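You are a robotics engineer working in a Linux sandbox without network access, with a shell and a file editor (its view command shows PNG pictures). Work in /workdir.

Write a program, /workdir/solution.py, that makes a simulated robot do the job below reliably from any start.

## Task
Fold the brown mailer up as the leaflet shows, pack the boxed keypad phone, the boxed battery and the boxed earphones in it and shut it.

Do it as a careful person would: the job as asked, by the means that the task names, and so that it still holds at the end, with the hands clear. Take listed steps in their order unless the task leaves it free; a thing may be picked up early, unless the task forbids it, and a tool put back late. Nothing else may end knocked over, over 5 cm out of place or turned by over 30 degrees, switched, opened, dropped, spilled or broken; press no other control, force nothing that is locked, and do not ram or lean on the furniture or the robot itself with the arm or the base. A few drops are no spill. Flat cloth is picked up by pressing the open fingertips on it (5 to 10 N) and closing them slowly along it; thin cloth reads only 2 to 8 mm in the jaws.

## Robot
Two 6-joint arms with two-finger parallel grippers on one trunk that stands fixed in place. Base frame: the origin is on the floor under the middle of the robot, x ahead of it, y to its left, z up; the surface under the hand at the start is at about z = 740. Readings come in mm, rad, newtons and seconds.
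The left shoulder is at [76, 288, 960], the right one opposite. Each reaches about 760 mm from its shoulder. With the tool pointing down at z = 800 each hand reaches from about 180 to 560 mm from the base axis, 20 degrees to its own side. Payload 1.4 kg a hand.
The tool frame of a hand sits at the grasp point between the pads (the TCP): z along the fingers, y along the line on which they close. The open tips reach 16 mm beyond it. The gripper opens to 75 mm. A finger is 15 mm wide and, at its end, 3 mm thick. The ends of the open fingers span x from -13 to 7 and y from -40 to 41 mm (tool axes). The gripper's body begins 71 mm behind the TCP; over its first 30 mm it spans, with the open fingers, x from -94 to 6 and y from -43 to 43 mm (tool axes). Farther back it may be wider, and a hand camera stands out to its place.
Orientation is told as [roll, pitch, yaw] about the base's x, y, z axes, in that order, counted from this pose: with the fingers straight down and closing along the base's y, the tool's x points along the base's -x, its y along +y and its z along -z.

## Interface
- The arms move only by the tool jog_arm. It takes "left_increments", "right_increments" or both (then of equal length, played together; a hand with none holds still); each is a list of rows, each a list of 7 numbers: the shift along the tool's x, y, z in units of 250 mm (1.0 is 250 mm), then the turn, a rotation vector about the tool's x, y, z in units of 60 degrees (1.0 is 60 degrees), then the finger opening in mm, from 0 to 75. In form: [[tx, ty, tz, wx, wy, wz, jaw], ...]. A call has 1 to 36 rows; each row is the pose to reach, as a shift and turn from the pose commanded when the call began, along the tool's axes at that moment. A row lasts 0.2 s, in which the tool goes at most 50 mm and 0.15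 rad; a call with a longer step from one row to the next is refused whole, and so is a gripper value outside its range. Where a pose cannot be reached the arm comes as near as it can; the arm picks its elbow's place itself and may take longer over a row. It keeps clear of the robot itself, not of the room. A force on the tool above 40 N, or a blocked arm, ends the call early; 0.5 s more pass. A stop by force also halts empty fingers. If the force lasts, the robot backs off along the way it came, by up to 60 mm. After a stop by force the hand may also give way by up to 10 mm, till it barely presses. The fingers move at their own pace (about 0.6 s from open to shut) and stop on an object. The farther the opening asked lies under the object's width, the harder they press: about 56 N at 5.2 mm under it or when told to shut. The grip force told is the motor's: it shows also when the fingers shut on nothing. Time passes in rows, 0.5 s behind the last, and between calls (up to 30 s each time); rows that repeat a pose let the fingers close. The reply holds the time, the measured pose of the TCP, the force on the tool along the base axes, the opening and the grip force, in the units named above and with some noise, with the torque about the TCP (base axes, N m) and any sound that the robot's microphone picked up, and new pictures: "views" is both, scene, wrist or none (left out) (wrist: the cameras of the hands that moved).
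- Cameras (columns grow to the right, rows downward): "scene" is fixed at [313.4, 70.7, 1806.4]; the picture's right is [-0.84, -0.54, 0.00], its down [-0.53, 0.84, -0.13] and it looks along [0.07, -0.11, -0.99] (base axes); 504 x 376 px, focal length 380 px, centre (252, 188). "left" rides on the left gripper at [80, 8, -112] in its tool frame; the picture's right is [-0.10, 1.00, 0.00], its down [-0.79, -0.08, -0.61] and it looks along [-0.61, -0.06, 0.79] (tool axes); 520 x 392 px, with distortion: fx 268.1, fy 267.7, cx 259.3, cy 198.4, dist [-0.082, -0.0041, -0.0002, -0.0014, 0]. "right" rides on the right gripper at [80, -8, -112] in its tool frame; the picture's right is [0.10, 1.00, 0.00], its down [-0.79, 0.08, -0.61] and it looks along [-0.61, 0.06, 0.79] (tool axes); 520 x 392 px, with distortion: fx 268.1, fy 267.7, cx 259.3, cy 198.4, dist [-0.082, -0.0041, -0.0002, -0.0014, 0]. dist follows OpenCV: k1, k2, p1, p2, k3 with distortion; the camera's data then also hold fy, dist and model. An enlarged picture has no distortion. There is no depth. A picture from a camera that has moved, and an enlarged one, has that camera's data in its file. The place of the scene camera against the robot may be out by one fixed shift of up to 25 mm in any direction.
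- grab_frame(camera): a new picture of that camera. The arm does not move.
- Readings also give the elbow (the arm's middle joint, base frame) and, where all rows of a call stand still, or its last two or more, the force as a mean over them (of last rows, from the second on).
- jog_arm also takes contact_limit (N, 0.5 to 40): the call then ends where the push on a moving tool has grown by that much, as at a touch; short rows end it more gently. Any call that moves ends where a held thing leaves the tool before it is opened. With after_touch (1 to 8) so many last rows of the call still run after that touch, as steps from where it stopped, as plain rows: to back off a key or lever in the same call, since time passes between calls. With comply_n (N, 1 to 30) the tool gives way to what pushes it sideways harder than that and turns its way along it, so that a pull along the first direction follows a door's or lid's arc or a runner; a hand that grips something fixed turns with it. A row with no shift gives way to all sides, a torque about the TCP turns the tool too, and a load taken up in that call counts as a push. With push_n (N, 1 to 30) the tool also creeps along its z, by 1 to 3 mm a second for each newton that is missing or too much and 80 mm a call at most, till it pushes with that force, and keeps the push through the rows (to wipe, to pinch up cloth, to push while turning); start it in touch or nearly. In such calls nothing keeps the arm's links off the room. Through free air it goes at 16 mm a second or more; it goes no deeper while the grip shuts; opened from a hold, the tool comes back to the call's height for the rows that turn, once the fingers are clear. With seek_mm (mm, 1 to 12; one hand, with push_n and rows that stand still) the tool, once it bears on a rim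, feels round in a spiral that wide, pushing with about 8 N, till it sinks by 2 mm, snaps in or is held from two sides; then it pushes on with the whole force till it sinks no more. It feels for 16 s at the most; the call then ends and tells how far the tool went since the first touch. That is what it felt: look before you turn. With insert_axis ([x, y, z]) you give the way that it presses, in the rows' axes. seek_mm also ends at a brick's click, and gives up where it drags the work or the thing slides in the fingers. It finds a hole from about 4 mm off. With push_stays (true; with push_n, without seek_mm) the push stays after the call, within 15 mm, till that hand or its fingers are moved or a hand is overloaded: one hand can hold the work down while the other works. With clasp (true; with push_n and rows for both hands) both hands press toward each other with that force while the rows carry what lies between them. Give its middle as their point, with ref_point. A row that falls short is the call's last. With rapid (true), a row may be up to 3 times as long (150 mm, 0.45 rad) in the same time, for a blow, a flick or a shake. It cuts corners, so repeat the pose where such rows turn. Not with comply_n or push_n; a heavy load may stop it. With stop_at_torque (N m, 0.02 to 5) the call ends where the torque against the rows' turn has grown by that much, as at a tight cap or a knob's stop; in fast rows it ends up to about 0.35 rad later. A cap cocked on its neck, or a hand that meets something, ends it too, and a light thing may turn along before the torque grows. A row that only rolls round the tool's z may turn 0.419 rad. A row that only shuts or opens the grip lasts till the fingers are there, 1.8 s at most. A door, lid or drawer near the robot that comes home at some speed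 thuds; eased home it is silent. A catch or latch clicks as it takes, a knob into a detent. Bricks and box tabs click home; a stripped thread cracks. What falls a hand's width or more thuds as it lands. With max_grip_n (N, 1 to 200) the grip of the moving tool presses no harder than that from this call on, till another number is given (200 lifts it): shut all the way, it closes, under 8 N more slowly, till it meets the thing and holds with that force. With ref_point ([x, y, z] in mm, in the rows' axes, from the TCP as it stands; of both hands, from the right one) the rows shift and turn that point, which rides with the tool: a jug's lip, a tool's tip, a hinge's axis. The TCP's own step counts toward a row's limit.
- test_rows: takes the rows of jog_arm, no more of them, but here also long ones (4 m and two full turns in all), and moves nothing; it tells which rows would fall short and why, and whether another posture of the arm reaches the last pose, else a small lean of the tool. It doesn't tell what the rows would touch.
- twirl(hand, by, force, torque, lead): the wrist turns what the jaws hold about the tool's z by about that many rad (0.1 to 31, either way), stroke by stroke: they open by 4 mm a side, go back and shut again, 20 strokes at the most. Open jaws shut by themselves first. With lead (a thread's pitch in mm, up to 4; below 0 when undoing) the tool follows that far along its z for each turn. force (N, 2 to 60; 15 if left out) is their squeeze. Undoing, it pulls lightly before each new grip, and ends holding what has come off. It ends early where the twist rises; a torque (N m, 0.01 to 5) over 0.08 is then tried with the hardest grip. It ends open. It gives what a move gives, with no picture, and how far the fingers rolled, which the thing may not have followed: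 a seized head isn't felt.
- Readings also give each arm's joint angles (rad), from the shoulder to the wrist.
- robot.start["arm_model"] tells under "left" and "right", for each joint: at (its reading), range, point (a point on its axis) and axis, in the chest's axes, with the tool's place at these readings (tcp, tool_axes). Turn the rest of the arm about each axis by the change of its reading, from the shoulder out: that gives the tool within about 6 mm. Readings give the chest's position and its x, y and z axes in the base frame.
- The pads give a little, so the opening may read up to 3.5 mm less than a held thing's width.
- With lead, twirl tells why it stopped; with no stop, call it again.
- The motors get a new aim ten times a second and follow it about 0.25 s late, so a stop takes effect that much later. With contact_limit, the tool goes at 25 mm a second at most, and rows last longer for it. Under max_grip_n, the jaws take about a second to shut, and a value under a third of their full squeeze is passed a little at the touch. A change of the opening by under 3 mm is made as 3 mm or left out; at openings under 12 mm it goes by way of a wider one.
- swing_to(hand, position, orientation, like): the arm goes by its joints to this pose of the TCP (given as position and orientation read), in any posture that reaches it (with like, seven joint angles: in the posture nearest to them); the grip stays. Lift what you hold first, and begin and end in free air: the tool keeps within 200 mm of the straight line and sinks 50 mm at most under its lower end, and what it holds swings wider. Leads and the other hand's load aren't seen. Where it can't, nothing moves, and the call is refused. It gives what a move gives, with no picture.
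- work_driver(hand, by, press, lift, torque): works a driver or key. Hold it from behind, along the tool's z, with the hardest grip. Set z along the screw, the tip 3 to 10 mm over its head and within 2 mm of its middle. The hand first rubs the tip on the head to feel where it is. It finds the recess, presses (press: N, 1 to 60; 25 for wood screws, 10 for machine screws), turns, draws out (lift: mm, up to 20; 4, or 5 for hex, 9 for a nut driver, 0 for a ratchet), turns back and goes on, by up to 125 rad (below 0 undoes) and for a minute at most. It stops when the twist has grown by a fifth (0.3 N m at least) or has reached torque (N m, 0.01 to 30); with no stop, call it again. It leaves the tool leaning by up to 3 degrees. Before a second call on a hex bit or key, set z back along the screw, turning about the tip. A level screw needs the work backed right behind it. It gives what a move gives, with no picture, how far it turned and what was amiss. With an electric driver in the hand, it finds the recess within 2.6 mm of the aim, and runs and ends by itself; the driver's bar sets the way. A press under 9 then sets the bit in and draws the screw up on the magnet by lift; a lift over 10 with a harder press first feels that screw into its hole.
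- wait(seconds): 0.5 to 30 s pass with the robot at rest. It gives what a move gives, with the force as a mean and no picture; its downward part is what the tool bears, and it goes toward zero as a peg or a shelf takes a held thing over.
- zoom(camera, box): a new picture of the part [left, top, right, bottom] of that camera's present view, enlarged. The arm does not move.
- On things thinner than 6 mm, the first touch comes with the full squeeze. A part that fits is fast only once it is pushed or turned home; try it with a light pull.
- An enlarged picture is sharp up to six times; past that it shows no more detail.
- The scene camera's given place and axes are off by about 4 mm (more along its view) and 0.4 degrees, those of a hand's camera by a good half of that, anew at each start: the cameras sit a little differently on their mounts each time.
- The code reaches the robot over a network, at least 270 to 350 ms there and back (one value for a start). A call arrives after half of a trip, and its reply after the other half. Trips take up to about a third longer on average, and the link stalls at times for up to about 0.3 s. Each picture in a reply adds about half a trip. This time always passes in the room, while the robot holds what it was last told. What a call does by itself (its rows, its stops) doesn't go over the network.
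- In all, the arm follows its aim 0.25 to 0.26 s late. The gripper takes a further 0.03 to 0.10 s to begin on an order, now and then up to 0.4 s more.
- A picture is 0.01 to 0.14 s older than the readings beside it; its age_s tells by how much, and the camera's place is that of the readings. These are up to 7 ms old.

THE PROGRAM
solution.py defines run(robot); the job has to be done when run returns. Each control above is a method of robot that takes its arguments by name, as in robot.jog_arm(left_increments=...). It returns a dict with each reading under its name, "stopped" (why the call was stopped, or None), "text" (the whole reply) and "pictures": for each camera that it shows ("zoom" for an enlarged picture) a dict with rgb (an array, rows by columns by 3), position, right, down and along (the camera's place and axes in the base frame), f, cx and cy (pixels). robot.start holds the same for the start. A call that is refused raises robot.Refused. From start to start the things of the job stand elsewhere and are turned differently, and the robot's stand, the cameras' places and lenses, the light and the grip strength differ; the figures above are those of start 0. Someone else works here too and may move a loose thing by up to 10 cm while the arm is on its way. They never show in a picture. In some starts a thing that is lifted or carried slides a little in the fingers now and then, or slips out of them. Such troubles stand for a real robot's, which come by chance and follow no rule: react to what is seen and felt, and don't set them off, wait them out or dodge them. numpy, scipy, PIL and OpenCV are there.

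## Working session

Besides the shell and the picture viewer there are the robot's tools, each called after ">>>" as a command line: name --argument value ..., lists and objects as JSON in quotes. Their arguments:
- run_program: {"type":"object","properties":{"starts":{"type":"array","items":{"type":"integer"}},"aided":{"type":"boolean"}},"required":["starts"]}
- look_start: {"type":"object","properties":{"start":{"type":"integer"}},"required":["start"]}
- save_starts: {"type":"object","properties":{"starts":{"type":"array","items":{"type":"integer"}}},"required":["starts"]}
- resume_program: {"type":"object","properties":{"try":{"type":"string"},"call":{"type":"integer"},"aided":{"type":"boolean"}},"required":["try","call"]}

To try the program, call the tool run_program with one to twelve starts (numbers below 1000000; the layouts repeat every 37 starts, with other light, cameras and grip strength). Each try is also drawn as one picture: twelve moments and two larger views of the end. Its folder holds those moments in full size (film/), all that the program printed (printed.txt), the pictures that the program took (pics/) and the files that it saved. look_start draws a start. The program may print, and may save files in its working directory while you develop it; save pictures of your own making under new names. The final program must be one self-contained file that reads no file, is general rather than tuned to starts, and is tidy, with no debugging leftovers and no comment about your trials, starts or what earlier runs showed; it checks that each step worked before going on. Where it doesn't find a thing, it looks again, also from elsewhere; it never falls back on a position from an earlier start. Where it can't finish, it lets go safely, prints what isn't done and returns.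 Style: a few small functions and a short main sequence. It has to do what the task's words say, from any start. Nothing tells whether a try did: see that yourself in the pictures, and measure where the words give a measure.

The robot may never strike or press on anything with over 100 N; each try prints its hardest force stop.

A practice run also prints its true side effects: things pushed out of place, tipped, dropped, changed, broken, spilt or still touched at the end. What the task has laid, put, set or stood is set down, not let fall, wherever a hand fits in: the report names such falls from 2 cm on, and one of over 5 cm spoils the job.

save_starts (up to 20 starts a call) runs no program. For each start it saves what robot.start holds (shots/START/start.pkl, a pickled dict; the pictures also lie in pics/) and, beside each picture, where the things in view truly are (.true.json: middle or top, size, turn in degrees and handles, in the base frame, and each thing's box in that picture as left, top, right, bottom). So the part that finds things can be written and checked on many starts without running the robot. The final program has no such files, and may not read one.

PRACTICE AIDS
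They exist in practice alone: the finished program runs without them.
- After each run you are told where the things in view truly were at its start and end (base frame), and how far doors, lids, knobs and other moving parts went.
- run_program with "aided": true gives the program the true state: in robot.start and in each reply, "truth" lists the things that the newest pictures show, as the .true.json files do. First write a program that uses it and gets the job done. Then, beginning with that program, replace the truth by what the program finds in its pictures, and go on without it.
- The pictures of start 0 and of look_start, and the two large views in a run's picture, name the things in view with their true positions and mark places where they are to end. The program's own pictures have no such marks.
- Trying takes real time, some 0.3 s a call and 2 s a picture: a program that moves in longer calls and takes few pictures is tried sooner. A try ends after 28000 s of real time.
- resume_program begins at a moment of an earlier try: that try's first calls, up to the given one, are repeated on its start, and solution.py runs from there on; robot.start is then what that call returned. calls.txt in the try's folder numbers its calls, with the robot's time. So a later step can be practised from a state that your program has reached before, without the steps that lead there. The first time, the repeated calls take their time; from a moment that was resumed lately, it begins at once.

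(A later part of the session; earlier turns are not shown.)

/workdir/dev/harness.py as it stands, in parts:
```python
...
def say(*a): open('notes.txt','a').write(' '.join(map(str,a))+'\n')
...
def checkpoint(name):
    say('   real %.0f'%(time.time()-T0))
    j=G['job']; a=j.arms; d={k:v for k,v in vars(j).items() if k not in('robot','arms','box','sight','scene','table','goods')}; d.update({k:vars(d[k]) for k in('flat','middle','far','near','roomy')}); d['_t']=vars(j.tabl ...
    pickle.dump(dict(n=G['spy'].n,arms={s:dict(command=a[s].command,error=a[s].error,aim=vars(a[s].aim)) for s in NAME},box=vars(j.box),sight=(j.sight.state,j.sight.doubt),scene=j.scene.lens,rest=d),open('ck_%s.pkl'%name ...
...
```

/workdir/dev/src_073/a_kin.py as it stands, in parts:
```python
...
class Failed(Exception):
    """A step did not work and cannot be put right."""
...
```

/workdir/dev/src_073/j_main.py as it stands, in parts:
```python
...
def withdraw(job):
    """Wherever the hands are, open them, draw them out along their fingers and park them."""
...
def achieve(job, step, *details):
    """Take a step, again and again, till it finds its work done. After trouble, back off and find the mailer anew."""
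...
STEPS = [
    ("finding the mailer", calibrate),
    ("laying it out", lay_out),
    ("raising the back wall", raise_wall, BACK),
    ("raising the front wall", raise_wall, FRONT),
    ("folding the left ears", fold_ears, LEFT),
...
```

```bash
cd /workdir; cat dev/x37.py; cat dev/runner.py; cat mk; cat src/f_fold.py
```

```text
def main(job):
    for n,(name,*step) in enumerate(STEPS):
        if 2<=n<=2:
            say('##',n,name)
            if not achieve(job,*step):
                withdraw(job); raise Failed(name)
            checkpoint('s%d'%n)
    print(open('notes.txt').read())
LIMIT=240
def run0(robot):
    import glob
    for f in glob.glob('/workdir/runs/073_start*/ck_s1.pkl'):
        n=pickle.load(open(f,'rb'))['n']; L=[r for r in pickle.load(open(f.replace('ck_s1','log'),'rb')) if r['n']==n]
        if abs(L[0]['time']-robot.start['time'])<0.3: return (f.split('/')[3],'s1')

def run(robot):
    job=begin(robot,run0(robot) if "run0" in globals() else RESUME)
    try: main(job)
    except SystemExit: print('aborted')
    except Failed as e: print('FAILED',e,G['spy'].n); say('FAILED',e)
    finally: end()
#!/bin/bash
# ./mk x1 : build solution.py from an experiment
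cd /workdir; cat src/*.py dev/harness.py dev/$1.py dev/runner.py > solution.py; python -m py_compile solution.py


# ---------------------------------------------------------------- folding the end walls and their ears

BACK, FRONT, LID, TUCK = ("back", 0), ("front", 0), ("lid", 0), ("tuck", 0)
END = {BACK: 1, FRONT: -1}
EDGE, HEEL = (4, 0, 16), (-4.5, 0, 16)                       # the shut tips at their straight and their slanted edge


def ear(wall, side):
    return wall[0] + " ear", side


def read(table, angle):
    """The values that a table, with angles in its first column, gives for an angle."""
    angles, *columns = np.transpose(table)
    return [np.interp(angle, angles, column) for column in columns]


def slant(lean, twist):
    """Lean and twist of a hand that comes in from its side, leaning along the line on which it closes."""
    s, c = sincos(twist)
    return (lean * s, -lean * c), twist


def hold(job, side, spot, lean, twist, force, jaw=0):
    """Aims that set the fingertips down on the card and press."""
    return [job.box.aim(side, (*spot, z), lean, twist, jaw, np.multiply(force, share)) for z, share in ((30, 0), (14, 0), (5, 0.1), (5, 1))]


def shifted(job, side, aim, *shifts):
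    """The aim, without its force, moved by each of these shifts in the mailer's frame."""
    return [replace(aim, point=aim.point + yaw(job.box.heading) @ [x, y * side, z], force=np.zeros(3)) for x, y, z in shifts]


def rise(job, side, height=30):
    """Aims that ease a hand's pressure and lift it straight up."""
    return shifted(job, side, job.arms[side].aim, (0, 0, 3), (0, 0, height))


def station(job, side, *posture):
    """An aim in free air beside the mailer, kept clear of the robot's chest."""
    aim = job.box.aim(side, *posture)
    aim.point[0] = max(aim.point[0], 315)
    return aim


def aside(job, side):
    """Where a hand waits, clear of the box and with a view of it."""
    return station(job, side, (-20, 200, 140), (10, -45))


def before(job, side):
    """Where a hand sees the whole front wall."""
    return station(job, side, (-50, 200, 140), (0, -45))


def above(job, side):
    """Where a hand sees the raised lid against the table."""
    return station(job, side, (-50, 150, 260), (20, -15))


def gate(job, side, twist=-90):
    """Where a hand turns on its way in over the floor, or out."""
    return job.box.aim(side, (-10, 170, 110), (5, -28), twist)


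def hold_front(job, side, height=38):
    """Pinch the front wall, stand it upright, draw the box to where the other hand can work on it and press it down."""
    def grip(angle, z, jaw, force=0):
        x = -59 - 50 * sincos(angle)[1]
        return box.aim(side, (x, 48, z), (0, -28), -90, jaw, (0, -0.15 * force, -force))
    box, goal = job.box, job.roomy if side == RIGHT else job.near
    rest, box.angle[FRONT] = box.angle[FRONT], 90
    job.move({side: [gate(job, side), grip(rest, 95, 44)]})
    job.move({side: [grip(rest, height, 44)] * 2 + [grip(90, height, 20)] + [grip(90, height, 0)] * 4}, 20)
    if job.arms[side].width < 0.8:
        raise Failed("the fingers have missed the front wall")
    if astray(box, goal):
        box.place, box.heading = goal.place.copy(), goal.heading
        job.move({side: [grip(90, height, 0, 0.5)] * 2}, 8)
    job.move({side: [grip(90, height, 0, 13)]})
    job.measure({-side: [aside(job, -side)]}, {BACK: (box.angle[BACK] - 12, 95)})


def let_go(job, side, jaw=36):
    """Ease a hand's pressure, open it, and lift it out."""
    eased, up = shifted(job, side, job.arms[side].aim, (0, 0, 1), (0, 10, 60))
    job.move({side: [eased] * 2 + [replace(eased, jaw=jaw)] * 4 + [replace(up, jaw=jaw), gate(job, side)]}, 25)


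def survey(job, folds, lookout=aside):
    job.measure({side: [lookout(job, side)] for side in NAME}, folds)


def scrape(job, side, flap, x, edge, peak, push=8):
    """Lift a flat flap by the friction of one pad on its cut edge."""
    def pad(angle, out=0, push=0, lift=0, z=0.5):
        box = job.box.folded({(flap, side): angle})
        return box.aim(side, (x, edge + out, z), (0, -8), 0, 56, (0, -push, lift), (1, 28, 16), flap)
    job.move({side: [pad(0, 8, z=50), pad(0, 8, z=8)]}, 25)
    job.move({side: [pad(0, 8, 0, -1), pad(0, 8, 0, -3), pad(0, 8, 0, -3), pad(0, 3, 1, -2), pad(0, 0, 2, -2)]
              + [pad(0, 0, push, lift) for lift in np.arange(-2, 1.1, 0.5)]}, 4)
    job.move({side: [pad(angle, 0, push, 1) for angle in np.linspace(5, peak, 5)]}, 3)
    job.move({side: [pad(peak, 0, 1, 1), pad(peak - 5, 12), pad(peak / 2, 25)]}, 10)


def loosen_ear(job, wall, side):
    """Bend a wall's ear off the table, so that a finger fits under it."""
    end, flap = END[wall], ear(wall, side)
    for _ in range(4):
        if job.box.angle[flap] > 6 or job.table.inside(job.box.room(np.array([97 * end, 150 * side, 0]))) < -25:
            return
        job.move({-side: hold(job, -side, (15 * end + 15, 48), (14, -22), -90, (0, -3, -17))}, 25)
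        scrape(job, side, flap[0], 83 * end, 149.5, 48)
        job.measure({side: [job.box.aim(side, (70 * end - 10, 190, 70), (5, -35), 10, 75)]}, {flap: (0, 45)})
        job.move({-side: rise(job, -side)})
    raise Failed("an ear does not come off the table")


PRIES = {                                   # wall's angle, finger's y and z on the wall, its lean, twist and roll
    BACK: [(0, 100, 3, 66, 35, 0), (3, 98, 2, 66, 35, 0), (10, 94, 0, 66, 35, 0), (20, 91, -2, 68, 30, 8),
           (40, 90, -3, 72, 20, 20), (64, 90, -3, 74, 12, 33)],
    FRONT: [(0, 100, 3, 66, 30, 0), (3, 98, 2, 66, 30, 0), (10, 93, 0, 66, 28, 0), (20, 92, -2, 66, 28, 0),
            (40, 91, -3, 66, 28, 0), (60, 90, -3, 63, 32, 0), (85, 90, -3, 58, 38, 0)]}


def pry(job, wall, side):
    """Wedge the lower one of the open fingers under an ear and raise the wall on it."""
    box, end, table = job.box, END[wall], PRIES[wall]
    peak, rest = table[-1][0], table[-1][0] / 2
    outer, inner = (112, 84) if wall == BACK else (107, 97)
    low = 0 if box.angle[ear(wall, side)] > 6 else -12

    def finger(angle, push=0, lift=0, x=outer, out=0, up=0):
        y, z, lean, twist, roll = read(table, angle)
        return box.folded({wall: angle}).aim(side, (x * end, y + out, z + up), *slant(lean, twist), 75,
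                                             (0, -push, lift), (3, 37.5, 16), wall[0], -roll)
    holder = (hold(job, -side, (10, 15), (15, -25), -90, (2, -3, -18)) if wall == BACK else
              hold(job, -side, (5, 28), (14, -27), -95, (-1.5, -4, -17)))
    job.move({side: [box.aim(side, (inner * end, 175, 30), *slant(50, 20), 75, tip=(3, 37.5, 16)),
                     finger(0, x=inner, out=70, up=17), finger(0, x=inner, out=60, up=3 + 1.5 * low)], -side: holder}, 25)
    job.move({side: [finger(0, 0, -0.5, inner + 3, 45, low), finger(0, 1, 0, 104, 20, 1), finger(0, 2, -0.5, out=3), finger(0, 4)]}, 6)
    job.move({side: [finger(3, 4, 5)]}, 3); note('3', side)
    job.follow({side: [finger(row[0], 3 if row[0] < 30 or wall == BACK else 1, 5) for row in table[2:]]}, [side], most=9); note('pried', side)
    job.move({side: [finger(0.77 * peak, lift=1.5), finger(rest, up=-3), finger(rest, x=inner + 10, out=80)]}, 12)
    lookout = box.aim(side, (40, 185, 135), (15, -35), 5) if wall == BACK else before(job, side)
    job.measure({side: [box.aim(side, (65 * end, 200, 65), (10, -48), 10, 75), lookout]}, {wall: (0, 70), ear(wall, side): (0, 90)})
    job.move({-side: rise(job, -side)})


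def ear_ranges(job, wall):
    return {ear(wall, side): (-50, 100 if job.box.angle[ear(wall, side)] > 35 else 40) for side in NAME}


BACK_PUSH = [                               # wall's angle, finger's place on the blank, its lean and twist, its push
    (30, 184, 108, -24, 20, -74, 15, 2), (55, 184, 108, -14, 11, -75, 8, 2), (75, 184, 108, -8, 0, -72, 0, 2),
    (95, 184, 108, -4, -7, -66, -6, 2), (122, 184, 108, -3, -8, -54, -8, 2), (132, 150, 69, -3, -8, -38, -35, 3),
    (142, 114, 30, -3, -8, -24, -70, 5)]
IRONING = [(142, 2.6, 6), (146, 3.5, 9), (150, 4.2, 12), (155, 4.8, 16), (160, 5.2, 21.5)]      # angle, push forward and down


def push_back(job):
    """Bend the back wall forward by the lid's wing and let it spring back. Once it stands half way, the other hand holds
    a side flap instead of the floor, and the finger slides down onto the wall and irons it, steeply, so that nothing slides."""
    rest = job.box.angle[BACK]
    ironing = rest > 52
    peak, after = (142, 85) if ironing else (122, 62)

    def finger(angle, share=0, out=0, off=0):
        x, y, z, *lean, twist, push = read(BACK_PUSH, angle)
        return job.box.folded({BACK: angle}).aim(LEFT, (x, y + out, z - off), lean, twist, 0,
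                                                 np.array([-0.25, 0, 1]) * push * share, EDGE, "back")

    def holder(angle):
        lean, force = read([(55, 18, 16), (75, 28, 14), (95, 38, 11), (120, 47, 9)], angle)
        return (hold(job, RIGHT, (0, 204), (11, -35), -72, (1, -3, -17), 66) if ironing else
                hold(job, RIGHT, (-30, 22), (lean, -10), -90, (2.3, 0, -force)))
    angles = [row[0] for row in BACK_PUSH if rest + 15 < row[0] <= peak]
    job.move({LEFT: [finger(rest, out=80, off=-15), finger(rest, out=62)], RIGHT: holder(0)}, 25)
    job.move({LEFT: [finger(rest, off=2), finger(rest + 10, 0.25)]}, 12)
    for angle in angles:
        job.follow({LEFT: [finger(angle, 1)], RIGHT: holder(angle)[-1:]}, [LEFT], step=18, most=3 + read(BACK_PUSH, angle)[-1], slack=7); note('%d'%angle, LEFT, RIGHT)
    for angle, forward, down in IRONING if ironing else ():
        job.move({LEFT: [replace(finger(angle), force=yaw(job.box.heading) @ [-forward, -0.12 * down, -down])] * 3}, 8); note('iron%d'%angle, LEFT, RIGHT)
    angles = [angle for angle in angles[::-1] if angle > after] + [after]
    job.move({LEFT: [finger(angle, 0.4 * (angle > after)) for angle in angles] + [finger(after, off=5), finger(after, out=72, off=5)],
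              RIGHT: [holder(angle)[-1] for angle in angles]}, 20); note('off', LEFT, RIGHT)
    job.box.angle[BACK], folds = after, {BACK: (15, 110), **ear_ranges(job, BACK)}
    if ironing:
        job.move({RIGHT: shifted(job, RIGHT, job.arms[RIGHT].aim, (0, 0, 3), (0, 10, 40))})
        return survey(job, folds)
    job.measure({LEFT: [job.box.aim(LEFT, (40, 210, 150), (10, -45), 10), job.box.aim(LEFT, (-30, 190, 170), (20, -35), 25)]}, folds)
    job.move({RIGHT: rise(job, RIGHT)})


FRONT_PUSH = [                              # wall's angle, finger's lean and twist, its push along the wall
    (45, 36, 55, 0.5), (80, 32, 18, 0.5), (100, 15, 0, 6), (125, 10, 0, 6), (150, 18, 0, 1), (175, 22, 0, 1)]


def push_front(job):
    """Ride up the front wall with the fingers' slanted edge and press it nearly flat onto the floor."""
    def finger(angle, off=0, share=1, y=65):
        lean, twist, down = read(FRONT_PUSH, angle)
        s, c = sincos(max(135 - lean - angle, 0))
        aim = job.box.folded({FRONT: angle}).aim(LEFT, (-122 + 20 * c, y, -20 * s - off), (lean, -22), twist, 0,
                                                 np.array([down, 0, 4.5]) * share, HEEL, "front")
        return replace(aim, point=aim.point + max(TABLE + 6 - aim.point[2], 0) * (angle < 90) * UP)

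    def holder(angle):
        pull, force = read([(40, 1, 16), (90, 1.5, 16), (120, 1, 16), (150, 0.5, 9), (170, 0, 9)], angle)
        return hold(job, RIGHT, (30, 25), (15, -22), -95, (-pull, -3, -force))
    rest, peak = job.box.angle[FRONT], 178
    job.move({LEFT: [finger(rest + 10, 25, 0, 170), finger(rest, 10, 0, 130)], RIGHT: holder(rest)}, 25)
    job.move({LEFT: [finger(rest, 8, 0), finger(rest + 10, 0, 0.3)]}, 10)
    angles = np.linspace(rest + 25, peak, 8)
    ways = {LEFT: [finger(angle) for angle in angles], RIGHT: [holder(angle)[-1] for angle in angles]}
    job.follow(ways, [LEFT], step=12, most=11, slack=6); note('peak', LEFT, RIGHT)
    job.move({LEFT: [finger(angle, 0, (angle - 90) / (peak - 90)) for angle in np.linspace(peak, 90, 5)[1:]]
              + [finger(90, 15, 0), finger(90, 15, 0, 170)]}, 15)
    job.move({RIGHT: rise(job, RIGHT, 12) + [job.box.aim(RIGHT, (0, 60, 70), (16, -18), -92), gate(job, RIGHT)]})
    job.box.angle[FRONT] = 85
    survey(job, {FRONT: (30, 110), **ear_ranges(job, FRONT)}, before)


def raise_wall(job, wall):
    """Stand an end wall up. Card springs back by half, so it has to be bent nearly flat onto the floor."""
    box, upright = job.box, 85 if wall == BACK else 82
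    for nudges in range(3):
        survey(job, {wall: (0, 105)}, aside if wall == BACK else before)
        goal = job.far if wall == FRONT else job.flat if box.angle[wall] < 18 else job.middle
        if nudges < 2 and box.angle[wall] < 80 and astray(box, goal):
            nudge(job, goal)
        else:
            break
    side = LEFT
    if box.angle[wall] < 18:
        side = RIGHT if box.place[1] < -45 else LEFT
        side = -side if box.angle[ear(wall, side)] > 40 else side
    job.move({-side: [gate(job, -side)]})
    if box.angle[wall] < 18:
        loosen_ear(job, wall, side)
        pry(job, wall, side)
    else:
        for _ in range(3):
            if box.angle[wall] < upright and not astray(box, goal, 3):
                (push_back if wall == BACK else push_front)(job)
    job.move({-side: [gate(job, -side)]})
    return box.angle[wall] > 76


def bend(job, side, fold, spot, postures, force, lead=25, way=(0, 1, 0.25)):
    """Push a panel at a spot with the shut fingers, up to the last angle of their postures, and let it spring back.
    The postures are rows of angle, lean and twist; the fingers come and go along `way`. True if it got there."""
    def finger(angle, push=0):
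        *lean, twist = read(postures, angle)
        return job.box.folded({fold: angle}).aim(side, (*spot, -4), lean, twist, 0, (0, 0, push), EDGE, fold[0])
    rest, peak = job.box.angle[fold], postures[-1][0]
    first, after = finger(rest - lead), max(0.55 * peak, rest)
    job.move({side: shifted(job, side, first, np.multiply(way, 70) + 50 * UP, np.multiply(way, 40))})
    job.move({side: [first]}, 12); note('at', side)
    way_over = [finger(angle, force) for angle in np.linspace(min(rest + 15, peak), peak, 8)]
    reached = job.follow({side: way_over}, [side], step=16, most=3 * force, slack=5); note('peak %s' % reached, side)
    job.move({side: [finger(peak + share * (after - peak), force * (1 - share)) for share in (0.3, 0.65, 1)]
              + shifted(job, side, finger(after - 4), np.multiply(way, 15), np.multiply(way, 80) + 20 * UP)}, 15); note('off', side)
    job.box.angle[fold] = after
    return reached


EAR_STROKES = [                             # wall, the ear's angle below which the stroke is needed, postures
    (BACK, 40, [(-62, 0, -55, -45), (-38, 8, -55, -30), (0, 15, -55, -15), (40, 15, -55, 0), (70, 15, -55, 15), (100, 22, -49, 30)]),
    (BACK, 62, [(25, 10, -48, -114), (60, 20, -48, -114), (90, 15, -48, -105), (125, 15, -47, -100), (167, 25, -45, -90)]),
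    (FRONT, 62, [(0, 30, -40, -75), (70, 30, -40, -60), (110, 18, -44, -65), (167, 2, -46, -75)])]


def fold_ears(job, side):
    """Swing both ears of a side in between the walls."""
    ears = [ear(wall, side) for wall in END]
    survey(job, {**{flap: (-50, 100) for flap in ears}, **{wall: (60, 100) for wall in END}})
    if min(job.box.angle[flap] for flap in ears) >= 62:
        return True
    hold_front(job, -side)
    for wall, below, postures in EAR_STROKES:
        if job.box.angle[ear(wall, side)] < below:
            bend(job, side, ear(wall, side), (74 * END[wall], 139), postures, 1.5, 25 + 5 * END[wall])
    let_go(job, -side)
```

```bash
cd /workdir; sed -n 36,43p runs/073_start306/calls.txt | cut -c1-150; echo; sed -n 40,46p runs/073_start207/calls.txt | cut -c1-150; echo; sed -n 70,76p runs/073_start310/calls.txt | cut -c1-150; grep -n "def begin" -A45 dev/harness.py; grep -n "def checkpoint" -A15 dev/harness.py
```

```text
36 78.2 s zoom
37 82.2 s jog_arm
38 88.1 s jog_arm
39 91.0 s jog_arm
40 91.2 s zoom
41 95.0 s jog_arm
42 100.0 s jog_arm
43 105.2 s jog_arm

40 99.4 s zoom
41 103.3 s jog_arm
42 110.8 s jog_arm
43 113.5 s jog_arm
44 113.8 s zoom
45 117.6 s jog_arm
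46 122.8 s jog_arm

70 154.6 s zoom
71 158.6 s jog_arm
72 164.5 s jog_arm
73 167.1 s jog_arm
74 167.5 s zoom
75 171.4 s jog_arm
76 176.7 s jog_arm
53:def begin(robot,resume=None):
54-    spy=G['spy']=Spy(robot)
55-    if resume:
56-        import glob
57-        d=pickle.load(open(glob.glob('/workdir/runs/%s*/ck_%s.pkl'%resume)[0],'rb')); spy.n=d['n']
58-        j=Job.__new__(Job); j.robot=spy; j.arms=arms=Arms(spy); j.box=Mailer(0,0,0); vars(j.box).update(d['box']); j.scene=View(d['scene']); j.sight=Sight(arms,j.box); j.sight.state,j.sight.doubt=d['sight']; vars(j).update(d['rest'])
59-        j.goods=goods()
60-        for k in('flat','middle','far','near','roomy'):
61-            m=Mailer(0,0,0); vars(m).update(d['rest'][k]); setattr(j,k,m)
62-        if '_t' in d['rest']:
63-            j.table=Table.__new__(Table); vars(j.table).update(j._t)
64-            for g,v in zip(j.goods,j._g): g.place,g.heading=v
65-        else: j.table=Table(j.scene)
66-        for s in NAME: vars(arms[s]).update(d['arms'][s]); arms[s].aim=Aim(**d['arms'][s]['aim'])
67-    else: j=Job(spy)
68-    G.update(job=j,arms=j.arms,box=j.box); return j
69-def end():
70-    pickle.dump(G['spy'].log,open('log.pkl','wb'))
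71-def variant(side): return int(abs(G['spy'].start['left_position'][0])*10+(side>0))%3
49:def checkpoint(name):
50-    say('   real %.0f'%(time.time()-T0))
51-    j=G['job']; a=j.arms; d={k:v for k,v in vars(j).items() if k not in('robot','arms','box','sight','scene','table','goods')}; d.update({k:vars(d[k]) for k in('flat','middle','far','near','roomy')}); d['_t']=vars(j.table); d['_g']=[(g.place,g.heading) for g in j.goods]
52-    pickle.dump(dict(n=G['spy'].n,arms={s:dict(command=a[s].command,error=a[s].error,aim=vars(a[s].aim)) for s in NAME},box=vars(j.box),sight=(j.sight.state,j.sight.doubt),scene=j.scene.lens,rest=d),open('ck_%s.pkl'%name,'wb')); say('== checkpoint',name,G['spy'].n,'t=%.0f'%G['spy'].last.get('time',0))
53-def begin(robot,resume=None):
54-    spy=G['spy']=Spy(robot)
55-    if resume:
56-        import glob
57-        d=pickle.load(open(glob.glob('/workdir/runs/%s*/ck_%s.pkl'%resume)[0],'rb')); spy.n=d['n']
58-        j=Job.__new__(Job); j.robot=spy; j.arms=arms=Arms(spy); j.box=Mailer(0,0,0); vars(j.box).update(d['box']); j.scene=View(d['scene']); j.sight=Sight(arms,j.box); j.sight.state,j.sight.doubt=d['sight']; vars(j).update(d['rest'])
59-        j.goods=goods()
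60-        for k in('flat','middle','far','near','roomy'):
61-            m=Mailer(0,0,0); vars(m).update(d['rest'][k]); setattr(j,k,m)
62-        if '_t' in d['rest']:
63-            j.table=Table.__new__(Table); vars(j.table).update(j._t)
64-            for g,v in zip(j.goods,j._g): g.place,g.heading=v
```

```bash
cd /workdir; grep -H "real\|checkpoint" runs/073_start*/notes.txt | head -30; grep -n LIMIT dev/harness.py; grep -H -A1 "real" runs/071_start*/notes.txt 2>/dev/null | grep -B1 "checkpoint s[12] " | head -30
```

```text
runs/073_start207/notes.txt:   real 61
runs/073_start207/notes.txt:== checkpoint s0 10 t=0
runs/073_start207/notes.txt:   real 206
runs/073_start207/notes.txt:== checkpoint s1 44 t=0
runs/073_start208/notes.txt:   real 65
runs/073_start208/notes.txt:== checkpoint s0 10 t=0
runs/073_start208/notes.txt:   real 194
runs/073_start208/notes.txt:== checkpoint s1 42 t=0
runs/073_start210/notes.txt:   real 68
runs/073_start210/notes.txt:== checkpoint s0 10 t=0
runs/073_start210/notes.txt:   real 430
runs/073_start210/notes.txt:== checkpoint s1 114 t=0
runs/073_start306/notes.txt:   real 58
runs/073_start306/notes.txt:== checkpoint s0 10 t=0
runs/073_start306/notes.txt:   real 148
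runs/073_start306/notes.txt:== checkpoint s1 40 t=0
runs/073_start310/notes.txt:   real 59
runs/073_start310/notes.txt:== checkpoint s0 10 t=0
runs/073_start310/notes.txt:   real 281
runs/073_start310/notes.txt:== checkpoint s1 74 t=0
15:            if time.time()-T0>globals().get('LIMIT',5000): raise SystemExit
runs/071_start102/notes.txt:   real 201
runs/071_start102/notes.txt-== checkpoint s1 36 t=0
--
runs/071_start102/notes.txt:   real 634
runs/071_start102/notes.txt-== checkpoint s2 131 t=292
--
runs/071_start200/notes.txt:   real 390
runs/071_start200/notes.txt-== checkpoint s1 85 t=0
--
runs/071_start200/notes.txt:   real 810
runs/071_start200/notes.txt-== checkpoint s2 182 t=393
--
runs/071_start201/notes.txt:   real 222
runs/071_start201/notes.txt-== checkpoint s1 49 t=0
--
runs/071_start201/notes.txt:   real 643
runs/071_start201/notes.txt-== checkpoint s2 147 t=320
--
runs/071_start202/notes.txt:   real 235
runs/071_start202/notes.txt-== checkpoint s1 46 t=0
--
runs/071_start202/notes.txt:   real 591
runs/071_start202/notes.txt-== checkpoint s2 125 t=282
--
runs/071_start203/notes.txt:   real 203
runs/071_start203/notes.txt-== checkpoint s1 40 t=0
--
runs/071_start203/notes.txt:   real 566
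runs/071_start203/notes.txt-== checkpoint s2 119 t=274
--
```

```bash
cd /workdir; cat > dev/x37.py <<'E'

def main(job):
    for n,(name,*step) in enumerate(STEPS):
        if n<=2:
            say('##',n,name)
            if not achieve(job,*step):
                withdraw(job); raise Failed(name)
            checkpoint('s%d'%n)
LIMIT=500
RESUME=None
E
./mk x37; cat src/j_main.py
```

```text
# ---------------------------------------------------------------- the job

def lay_out(job):
    """Move the goods aside and slide the blank in front of the robot."""
    job.move({side: [parked(side)] for side in NAME})
    job.find_table(View(job.robot.grab_frame(camera="scene")["pictures"]["scene"]))
    clear_goods(job, [between(job.box, job.flat, share) for share in np.linspace(0, 1, 13)])
    place_blank(job, job.flat)
    return True


def withdraw(job):
    """Wherever the hands are, open them, draw them out along their fingers and park them."""
    for side in NAME:
        arm = job.arms[side]
        opened = replace(arm.here(), jaw=min(arm.width + 25, 75) if arm.width > 0.8 else 0)
        y, limit = opened.point[1] * side, job.near.place[1] * side + 215
        out = replace(opened, point=opened.point + 130 * unit([0, -opened.R[1, 2], 0.2 - opened.R[2, 2]]))
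        out.point[1] = side * min(out.point[1] * side, max(y, limit))
        wide = replace(out, point=np.array([min(out.point[0], 400), limit * side, TABLE + 170]))
        job.arms.move({side: [arm.here()] * 2 + [opened] * 4}, max_grip_n=200)
        for aim in (out, wide, parked(side)):
            job.arms.move({side: [aim]}, 25)


def achieve(job, step, *details):
    """Take a step, again and again, till it finds its work done. After trouble, back off and find the mailer anew."""
    troubled = False
    for _ in range(8):
        try:
            if troubled:
                withdraw(job)
                find_again(job)
                troubled = False
            if step(job, *details):
                return True
        except Exception as trouble:
            print("Trouble:", trouble); note('TROUBLE %s' % why(trouble), LEFT, RIGHT)
            troubled = True
    return False


STEPS = [
    ("finding the mailer", calibrate),
    ("laying it out", lay_out),
    ("raising the back wall", raise_wall, BACK),
    ("raising the front wall", raise_wall, FRONT),
    ("folding the left ears", fold_ears, LEFT),
    ("folding the right ears", fold_ears, RIGHT),
    ("folding the left wall", fold_side, LEFT),
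    ("folding the right wall", fold_side, RIGHT),
    ("packing the phone", pack, 0),
    ("packing the battery", pack, 1),
    ("packing the earphones", pack, 2),
    ("folding the tuck flap", fold_tuck),
    ("folding the left wing", fold_wing, LEFT),
    ("folding the right wing", fold_wing, RIGHT),
    ("shutting the lid", shut)]


def run(robot):
    job = Job(robot)
    for number, (_, *step) in enumerate(STEPS):
        if not achieve(job, *step):
            withdraw(job)
            print("Not done:", ", ".join(name for name, *_ in STEPS[number:]))
            return
    print("The mailer is packed and shut.")
```

>>> run_program --starts '[306,207,208,203]' --aided true

```text
start 306: the program ran to its end; ended at 251 s after 109 calls; force stops 0; side effects: none; picture: runs/074_start306/film.png
truly, at the start (base frame, mm): brown mailer middle [437.0, -60.0, 741.0], turned -99.0 degrees; boxed keypad phone middle [359.0, 304.0, 749.0], turned -42.0 degrees; brown mailer inside top [441.0, -61.0, 743.0], turned -99.0 degrees; boxed battery middle [348.0, -367.0, 748.0], turned -27.0 degrees; boxed earphones middle [518.0, -336.0, 748.0], turned 117.0 degrees; brown mailer right inner wall middle [406.0, -257.0, 741.0], turned to 0.0 degrees (shut 90.0, open 0.0); brown mailer right wall top middle [411.0, -223.0, 741.0], turned to 0.0 degrees (shut 90.0, open 0.0); brown mailer right outer wall middle [417.0, -189.0, 741.0], turned to -0.0 degrees (shut 90.0, open 0.0); brown mailer right front ear middle [330.0, -166.0, 741.0], turned to -0.0 degrees (shut 90.0, open 0.0); brown mailer left front ear middle [368.0, 73.0, 741.0], turned to -0.0 degrees (shut 90.0, open 0.0); brown mailer front wall middle [348.0, -46.0, 741.0], turned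 to 0.0 degrees (shut 90.0, open 0.0); brown mailer right back ear middle [506.0, -194.0, 741.0], turned to 0.0 degrees (shut 90.0, open 0.0); brown mailer left outer wall middle [457.0, 68.0, 741.0], turned to -0.0 degrees (shut 90.0, open 0.0); brown mailer left wall top middle [463.0, 103.0, 741.0], turned to 0.0 degrees (shut 90.0, open 0.0); brown mailer left inner wall middle [468.0, 137.0, 741.0], turned to 0.0 degrees (shut 90.0, open 0.0); brown mailer back wall middle [527.0, -74.0, 741.0], turned to -0.0 degrees (shut 90.0, open 0.0)
truly, at the end (base frame, mm): brown mailer middle [412.0, 4.0, 742.0], turned -90.0 degrees; boxed keypad phone middle [348.0, 396.0, 749.0], turned 0.0 degrees; brown mailer inside top [416.0, 4.0, 743.0], turned -90.0 degrees; boxed battery middle [348.0, -367.0, 748.0], turned -27.0 degrees; boxed earphones middle [518.0, -336.0, 748.0], turned 117.0 degrees; brown mailer right lid wing middle [474.0, -107.0, 863.0], turned to 0.0 degrees (shut 90.0, open 0.0); brown mailer right wall top middle [412.0, -161.0, 742.0], turned to -0.1 degrees (shut 90.0, open 0.0); brown mailer right inner wall middle [412.0, -195.0, 742.0], turned to 0.2 degrees (shut 90.0, open 0.0); brown mailer left lid wing middle [474.0, 114.0, 863.0], turned to 1.3 degrees (shut 90.0, open 0.0); brown mailer right outer wall middle [412.0, -126.0, 742.0], turned to -0.0 degrees (shut 90.0, open 0.0); brown mailer right back ear middle [480.0, -116.0, 771.0], turned to -17.8 degrees (shut 90.0, open 0.0); brown mailer left inner wall middle [412.0, 203.0, 743.0], turned to 1.1 degrees (shut 90.0, open 0.0); brown mailer left wall top middle [412.0, 169.0, 742.0], turned to 1.1 degrees (shut 90.0, open 0.0); brown mailer right front ear middle [323.0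, -117.0, 742.0], turned to 1.2 degrees (shut 90.0, open 0.0); brown mailer left outer wall middle [412.0, 134.0, 742.0], turned to 0.0 degrees (shut 90.0, open 0.0); brown mailer left back ear middle [480.0, 124.0, 771.0], turned to -17.7 degrees (shut 90.0, open 0.0)
truly, parts that move: brown mailer right inner wall turns from 90 (shut) to 0 (open) degrees: 0 at the start, 0 to 0.2 on the way, 0.2 at the end; brown mailer right wall top turns from 90 (shut) to 0 (open) degrees: 0 at the start, -0.2 to 0 on the way, -0.1 at the end; brown mailer right outer wall turns from 90 (shut) to 0 (open) degrees: -0 at the start, -0.1 to 1.3 on the way, -0 at the end; brown mailer right front ear turns from 90 (shut) to 0 (open) degrees: -0 at the start, -0 to 1.2 on the way, 1.2 at the end; brown mailer left front ear turns from 90 (shut) to 0 (open) degrees: -0 at the start, -0 to -0 on the way, 0 at the end; brown mailer front wall turns from 90 (shut) to 0 (open) degrees: 0 at the start, 0 to 0.1 on the way, 0.1 at the end; brown mailer right back ear turns from 90 (shut) to 0 (open) degrees: 0 at the start, -34.6 to 0 on the way, -17.8 at the end; brown mailer left outer wall turns from 90 (shut) to 0 (open) degrees: -0 at the start, -5.3 to 0.1 on the way, 0 at the end

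start 207: the program ran to its end; ended at 284 s after 125 calls; force stops 2, the hardest at 40 N; side effects: post mailer is still touched; post mailer left back ear is still touched; picture: runs/074_start207/film.png
truly, at the start (base frame, mm): brown mailer middle [397.0, -42.0, 741.0], turned 46.0 degrees; boxed keypad phone middle [347.0, 306.0, 749.0], turned 130.0 degrees; brown mailer inside top [395.0, -39.0, 743.0], turned 46.0 degrees; boxed battery middle [596.0, -214.0, 748.0], turned 29.0 degrees; boxed earphones middle [441.0, -424.0, 748.0], turned -127.0 degrees; brown mailer left inner wall middle [260.0, -186.0, 741.0], turned to 0.0 degrees (shut 90.0, open 0.0); brown mailer left front ear middle [378.0, -191.0, 741.0], turned to -0.0 degrees (shut 90.0, open 0.0); brown mailer left wall top middle [283.0, -161.0, 741.0], turned to 0.0 degrees (shut 90.0, open 0.0); brown mailer lid middle [268.0, 82.0, 741.0], turned to -0.0 degrees (shut 90.0, open 0.0); brown mailer left outer wall middle [307.0, -136.0, 741.0], turned to -0.0 degrees (shut 90.0, open 0.0); brown mailer back wall middle [332.0, 21.0, 741.0], turned to -0.0 degrees (shut 90.0, open 0.0); brown mailer left lid wing middle [191.0, 3.0, 741.0], turned to 0.0 degrees (shut 90.0, open 0.0); brown mailer tuck flap middle [206.0, 141.0, 741.0], turned to -0.0 degrees (shut 90.0, open 0.0); brown mailer left back ear middle [249.0, -68.0, 741.0], turned to 0.0 degrees (shut 90.0, open 0.0); brown mailer right lid wing middle [344.0, 162.0, 741.0], turned to 0.0 degrees (shut 90.0, open 0.0); brown mailer right back ear middle [417.0, 107.0, 741.0], turned to 0.0 degrees (shut 90.0, open 0.0)
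truly, at the end (base frame, mm): brown mailer middle [401.0, -4.0, 741.0], turned -86.0 degrees; boxed keypad phone middle [324.0, 369.0, 749.0], turned -179.0 degrees; brown mailer inside top [405.0, -3.0, 743.0], turned -86.0 degrees; boxed battery middle [600.0, -250.0, 748.0], turned 3.0 degrees; boxed earphones middle [441.0, -424.0, 748.0], turned -127.0 degrees; brown mailer left back ear middle [482.0, 120.0, 753.0], turned to 25.8 degrees (shut 90.0, open 0.0); brown mailer left lid wing middle [574.0, 118.0, 743.0], turned to 0.1 degrees (shut 90.0, open 0.0); brown mailer front wall middle [311.0, -9.0, 742.0], turned to 0.1 degrees (shut 90.0, open 0.0); brown mailer back wall middle [491.0, 2.0, 742.0], turned to 0.6 degrees (shut 90.0, open 0.0); brown mailer right outer wall middle [409.0, -133.0, 742.0], turned to 0.1 degrees (shut 90.0, open 0.0); brown mailer left outer wall middle [393.0, 126.0, 742.0], turned to 0.0 degrees (shut 90.0, open 0.0); brown mailer right front ear middle [319.0, -130.0, 742.0], turned to 0.1 degrees (shut 90.0, open 0.0); brown mailer left wall top middle [390.0, 161.0, 742.0], turned to -0.1 degrees (shut 90.0, open 0.0); brown mailer lid middle [580.0, 7.0, 743.0], turned to -0.1 degrees (shut 90.0, open 0.0); brown mailer right back ear middle [497.0, -119.0, 742.0], turned to 0.2 degrees (shut 90.0, open 0.0); brown mailer right wall top middle [411.0, -168.0, 742.0], turned to -0.1 degrees (shut 90.0, open 0.0)
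truly, parts that move: brown mailer left inner wall turns from 90 (shut) to 0 (open) degrees: 0 at the start, 0 to 0.2 on the way, 0.1 at the end; brown mailer left front ear turns from 90 (shut) to 0 (open) degrees: -0 at the start, -0 to 0.2 on the way, 0 at the end; brown mailer left wall top turns from 90 (shut) to 0 (open) degrees: 0 at the start, -0.1 to 0.9 on the way, -0.1 at the end; brown mailer lid turns from 90 (shut) to 0 (open) degrees: -0 at the start, -0.1 to -0 on the way, -0.1 at the end; brown mailer left outer wall turns from 90 (shut) to 0 (open) degrees: -0 at the start, -0 to 0.1 on the way, 0 at the end; brown mailer back wall turns from 90 (shut) to 0 (open) degrees: -0 at the start, -0 to 0.6 on the way, 0.6 at the end; brown mailer left lid wing turns from 90 (shut) to 0 (open) degrees: 0 at the start, 0 to 0.3 on the way, 0.1 at the end; brown mailer tuck flap turns from 90 (shut) to 0 (open) degrees: -0 at the start, -0 to 0.3 on the way, 0.3 at the end
Trouble: an arm met something unforeseen
Trouble: an arm met something unforeseen
aborted

start 208: the program ran to its end; ended at 259 s after 107 calls; force stops 0; side effects: post mailer left dust is still touched; post mailer right inner is still touched; picture: runs/074_start208/film.png
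truly, at the start (base frame, mm): brown mailer middle [359.0, -262.0, 741.0], turned -81.0 degrees; boxed keypad phone middle [713.0, -169.0, 749.0], turned -18.0 degrees; brown mailer inside top [363.0, -262.0, 743.0], turned -81.0 degrees; boxed battery middle [143.0, -497.0, 748.0], turned -4.0 degrees; boxed earphones middle [306.0, -545.0, 748.0], turned -2.0 degrees; brown mailer right front ear middle [289.0, -396.0, 741.0], turned to -0.0 degrees (shut 90.0, open 0.0); brown mailer right outer wall middle [379.0, -391.0, 741.0], turned to -0.0 degrees (shut 90.0, open 0.0); brown mailer left inner wall middle [329.0, -65.0, 741.0], turned to -0.0 degrees (shut 90.0, open 0.0); brown mailer right wall top middle [384.0, -425.0, 741.0], turned to 0.0 degrees (shut 90.0, open 0.0); brown mailer right inner wall middle [389.0, -459.0, 741.0], turned to 0.0 degrees (shut 90.0, open 0.0); brown mailer left wall top middle [334.0, -99.0, 741.0], turned to -0.0 degrees (shut 90.0, open 0.0); brown mailer left front ear middle [253.0, -156.0, 741.0], turned to -0.0 degrees (shut 90.0, open 0.0); brown mailer left outer wall middle [339.0, -134.0, 741.0], turned to -0.0 degrees (shut 90.0, open 0.0); brown mailer front wall middle [270.0, -276.0, 741.0], turned to 0.0 degrees (shut 90.0, open 0.0); brown mailer right back ear middle [465.0, -369.0, 741.0], turned to 0.0 degrees (shut 90.0, open 0.0); brown mailer left back ear middle [429.0, -129.0, 741.0], turned to 0.0 degrees (shut 90.0, open 0.0)
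truly, at the end (base frame, mm): brown mailer middle [427.0, -120.0, 744.0], turned -71.0 degrees; boxed keypad phone middle [590.0, -436.0, 749.0], turned 46.0 degrees; brown mailer inside top [430.0, -119.0, 745.0], turned -71.0 degrees; boxed battery middle [143.0, -497.0, 748.0], turned -4.0 degrees; boxed earphones middle [263.0, -595.0, 748.0], turned 1.0 degrees; brown mailer left lid wing middle [386.0, -16.0, 844.0], turned to 8.6 degrees (shut 90.0, open 0.0); brown mailer right inner wall middle [491.0, -309.0, 741.0], turned to 1.9 degrees (shut 90.0, open 0.0); brown mailer right wall top middle [480.0, -276.0, 742.0], turned to 2.2 degrees (shut 90.0, open 0.0); brown mailer right outer wall middle [469.0, -243.0, 744.0], turned to -5.3 degrees (shut 90.0, open 0.0); brown mailer left back ear middle [430.0, 9.0, 768.0], turned to -0.1 degrees (shut 90.0, open 0.0); brown mailer right back ear middle [503.0, -221.0, 771.0], turned to 12.7 degrees (shut 90.0, open 0.0); brown mailer left outer wall middle [384.0, 2.0, 741.0], turned to 1.1 degrees (shut 90.0, open 0.0); brown mailer lid middle [424.0, -119.0, 848.0], turned to 4.8 degrees (shut 90.0, open 0.0); brown mailer left wall top middle [373.0, 35.0, 741.0], turned to -0.0 degrees (shut 90.0, open 0.0); brown mailer right front ear middle [381.0, -264.0, 747.0], turned to 0.4 degrees (shut 90.0, open 0.0); brown mailer right lid wing middle [460.0, -223.0, 851.0], turned to 0.2 degrees (shut 90.0, open 0.0)
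truly, parts that move: brown mailer right front ear turns from 90 (shut) to 0 (open) degrees: -0 at the start, -0 to 0.5 on the way, 0.4 at the end; brown mailer right outer wall turns from 90 (shut) to 0 (open) degrees: -0 at the start, -5.3 to 0.5 on the way, -5.3 at the end; brown mailer left inner wall turns from 90 (shut) to 0 (open) degrees: -0 at the start, -0 to -0 on the way, -0 at the end; brown mailer right wall top turns from 90 (shut) to 0 (open) degrees: 0 at the start, -0.2 to 2.2 on the way, 2.2 at the end; brown mailer right inner wall turns from 90 (shut) to 0 (open) degrees: 0 at the start, 0 to 1.9 on the way, 1.9 at the end; brown mailer left wall top turns from 90 (shut) to 0 (open) degrees: -0 at the start, -0 to -0 on the way, -0 at the end; brown mailer left front ear turns from 90 (shut) to 0 (open) degrees: -0 at the start, -0 to -0 on the way, -0 at the end; brown mailer left outer wall turns from 90 (shut) to 0 (open) degrees: -0 at the start, -0 to 1.1 on the way, 1.1 at the end
aborted

start 203: the program ran to its end; ended at 267 s after 113 calls; force stops 0; side effects: post mailer right inner is still touched; picture: runs/074_start203/film.png
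truly, at the start (base frame, mm): brown mailer middle [473.0, 28.0, 741.0], turned -119.0 degrees; boxed keypad phone middle [435.0, 355.0, 749.0], turned -84.0 degrees; brown mailer inside top [476.0, 26.0, 743.0], turned -119.0 degrees; boxed battery middle [427.0, -272.0, 748.0], turned 80.0 degrees; boxed earphones middle [652.0, -356.0, 748.0], turned -152.0 degrees; brown mailer right inner wall middle [375.0, -145.0, 741.0], turned to 0.0 degrees (shut 90.0, open 0.0); brown mailer right wall top middle [391.0, -116.0, 741.0], turned to 0.0 degrees (shut 90.0, open 0.0); brown mailer front wall middle [394.0, 72.0, 741.0], turned to 0.0 degrees (shut 90.0, open 0.0); brown mailer right outer wall middle [409.0, -85.0, 741.0], turned to -0.0 degrees (shut 90.0, open 0.0); brown mailer right front ear middle [335.0, -34.0, 741.0], turned to -0.0 degrees (shut 90.0, open 0.0); brown mailer right back ear middle [491.0, -121.0, 741.0], turned to 0.0 degrees (shut 90.0, open 0.0); brown mailer left front ear middle [454.0, 177.0, 741.0], turned to -0.0 degrees (shut 90.0, open 0.0); brown mailer right lid wing middle [575.0, -157.0, 741.0], turned to 0.0 degrees (shut 90.0, open 0.0); brown mailer left outer wall middle [536.0, 141.0, 741.0], turned to -0.0 degrees (shut 90.0, open 0.0); brown mailer left wall top middle [554.0, 171.0, 741.0], turned to 0.0 degrees (shut 90.0, open 0.0); brown mailer back wall middle [551.0, -17.0, 741.0], turned to -0.0 degrees (shut 90.0, open 0.0)
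truly, at the end (base frame, mm): brown mailer middle [407.0, 8.0, 742.0], turned -90.0 degrees; boxed keypad phone middle [424.0, 393.0, 749.0], turned -180.0 degrees; brown mailer inside top [411.0, 8.0, 743.0], turned -90.0 degrees; boxed battery middle [444.0, -319.0, 748.0], turned 0.0 degrees; boxed earphones middle [652.0, -356.0, 748.0], turned -152.0 degrees; brown mailer right inner wall middle [406.0, -192.0, 741.0], turned to 0.2 degrees (shut 90.0, open 0.0); brown mailer right wall top middle [407.0, -157.0, 741.0], turned to -0.1 degrees (shut 90.0, open 0.0); brown mailer right outer wall middle [407.0, -122.0, 742.0], turned to -0.1 degrees (shut 90.0, open 0.0); brown mailer left lid wing middle [471.0, 118.0, 863.0], turned to 1.3 degrees (shut 90.0, open 0.0); brown mailer right back ear middle [474.0, -113.0, 771.0], turned to -15.6 degrees (shut 90.0, open 0.0); brown mailer left back ear middle [475.0, 127.0, 771.0], turned to -15.6 degrees (shut 90.0, open 0.0); brown mailer right front ear middle [318.0, -113.0, 742.0], turned to 1.2 degrees (shut 90.0, open 0.0); brown mailer left inner wall middle [408.0, 207.0, 743.0], turned to 1.1 degrees (shut 90.0, open 0.0); brown mailer left wall top middle [408.0, 172.0, 742.0], turned to 1.1 degrees (shut 90.0, open 0.0); brown mailer right lid wing middle [470.0, -103.0, 863.0], turned to 0.0 degrees (shut 90.0, open 0.0); brown mailer left outer wall middle [408.0, 138.0, 742.0], turned to 0.0 degrees (shut 90.0, open 0.0)
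truly, parts that move: brown mailer right inner wall turns from 90 (shut) to 0 (open) degrees: 0 at the start, 0 to 0.2 on the way, 0.2 at the end; brown mailer right wall top turns from 90 (shut) to 0 (open) degrees: 0 at the start, -0.1 to 0 on the way, -0.1 at the end; brown mailer front wall turns from 90 (shut) to 0 (open) degrees: 0 at the start, 0 to 0.1 on the way, 0.1 at the end; brown mailer right outer wall turns from 90 (shut) to 0 (open) degrees: -0 at the start, -0.1 to 1.3 on the way, -0.1 at the end; brown mailer right front ear turns from 90 (shut) to 0 (open) degrees: -0 at the start, -0 to 1.3 on the way, 1.2 at the end; brown mailer right back ear turns from 90 (shut) to 0 (open) degrees: 0 at the start, -31.8 to 0 on the way, -15.6 at the end; brown mailer left front ear turns from 90 (shut) to 0 (open) degrees: -0 at the start, -0 to -0 on the way, 0 at the end; brown mailer right lid wing turns from 90 (shut) to 0 (open) degrees: 0 at the start, 0 to 0 on the way, 0 at the end
aborted
```

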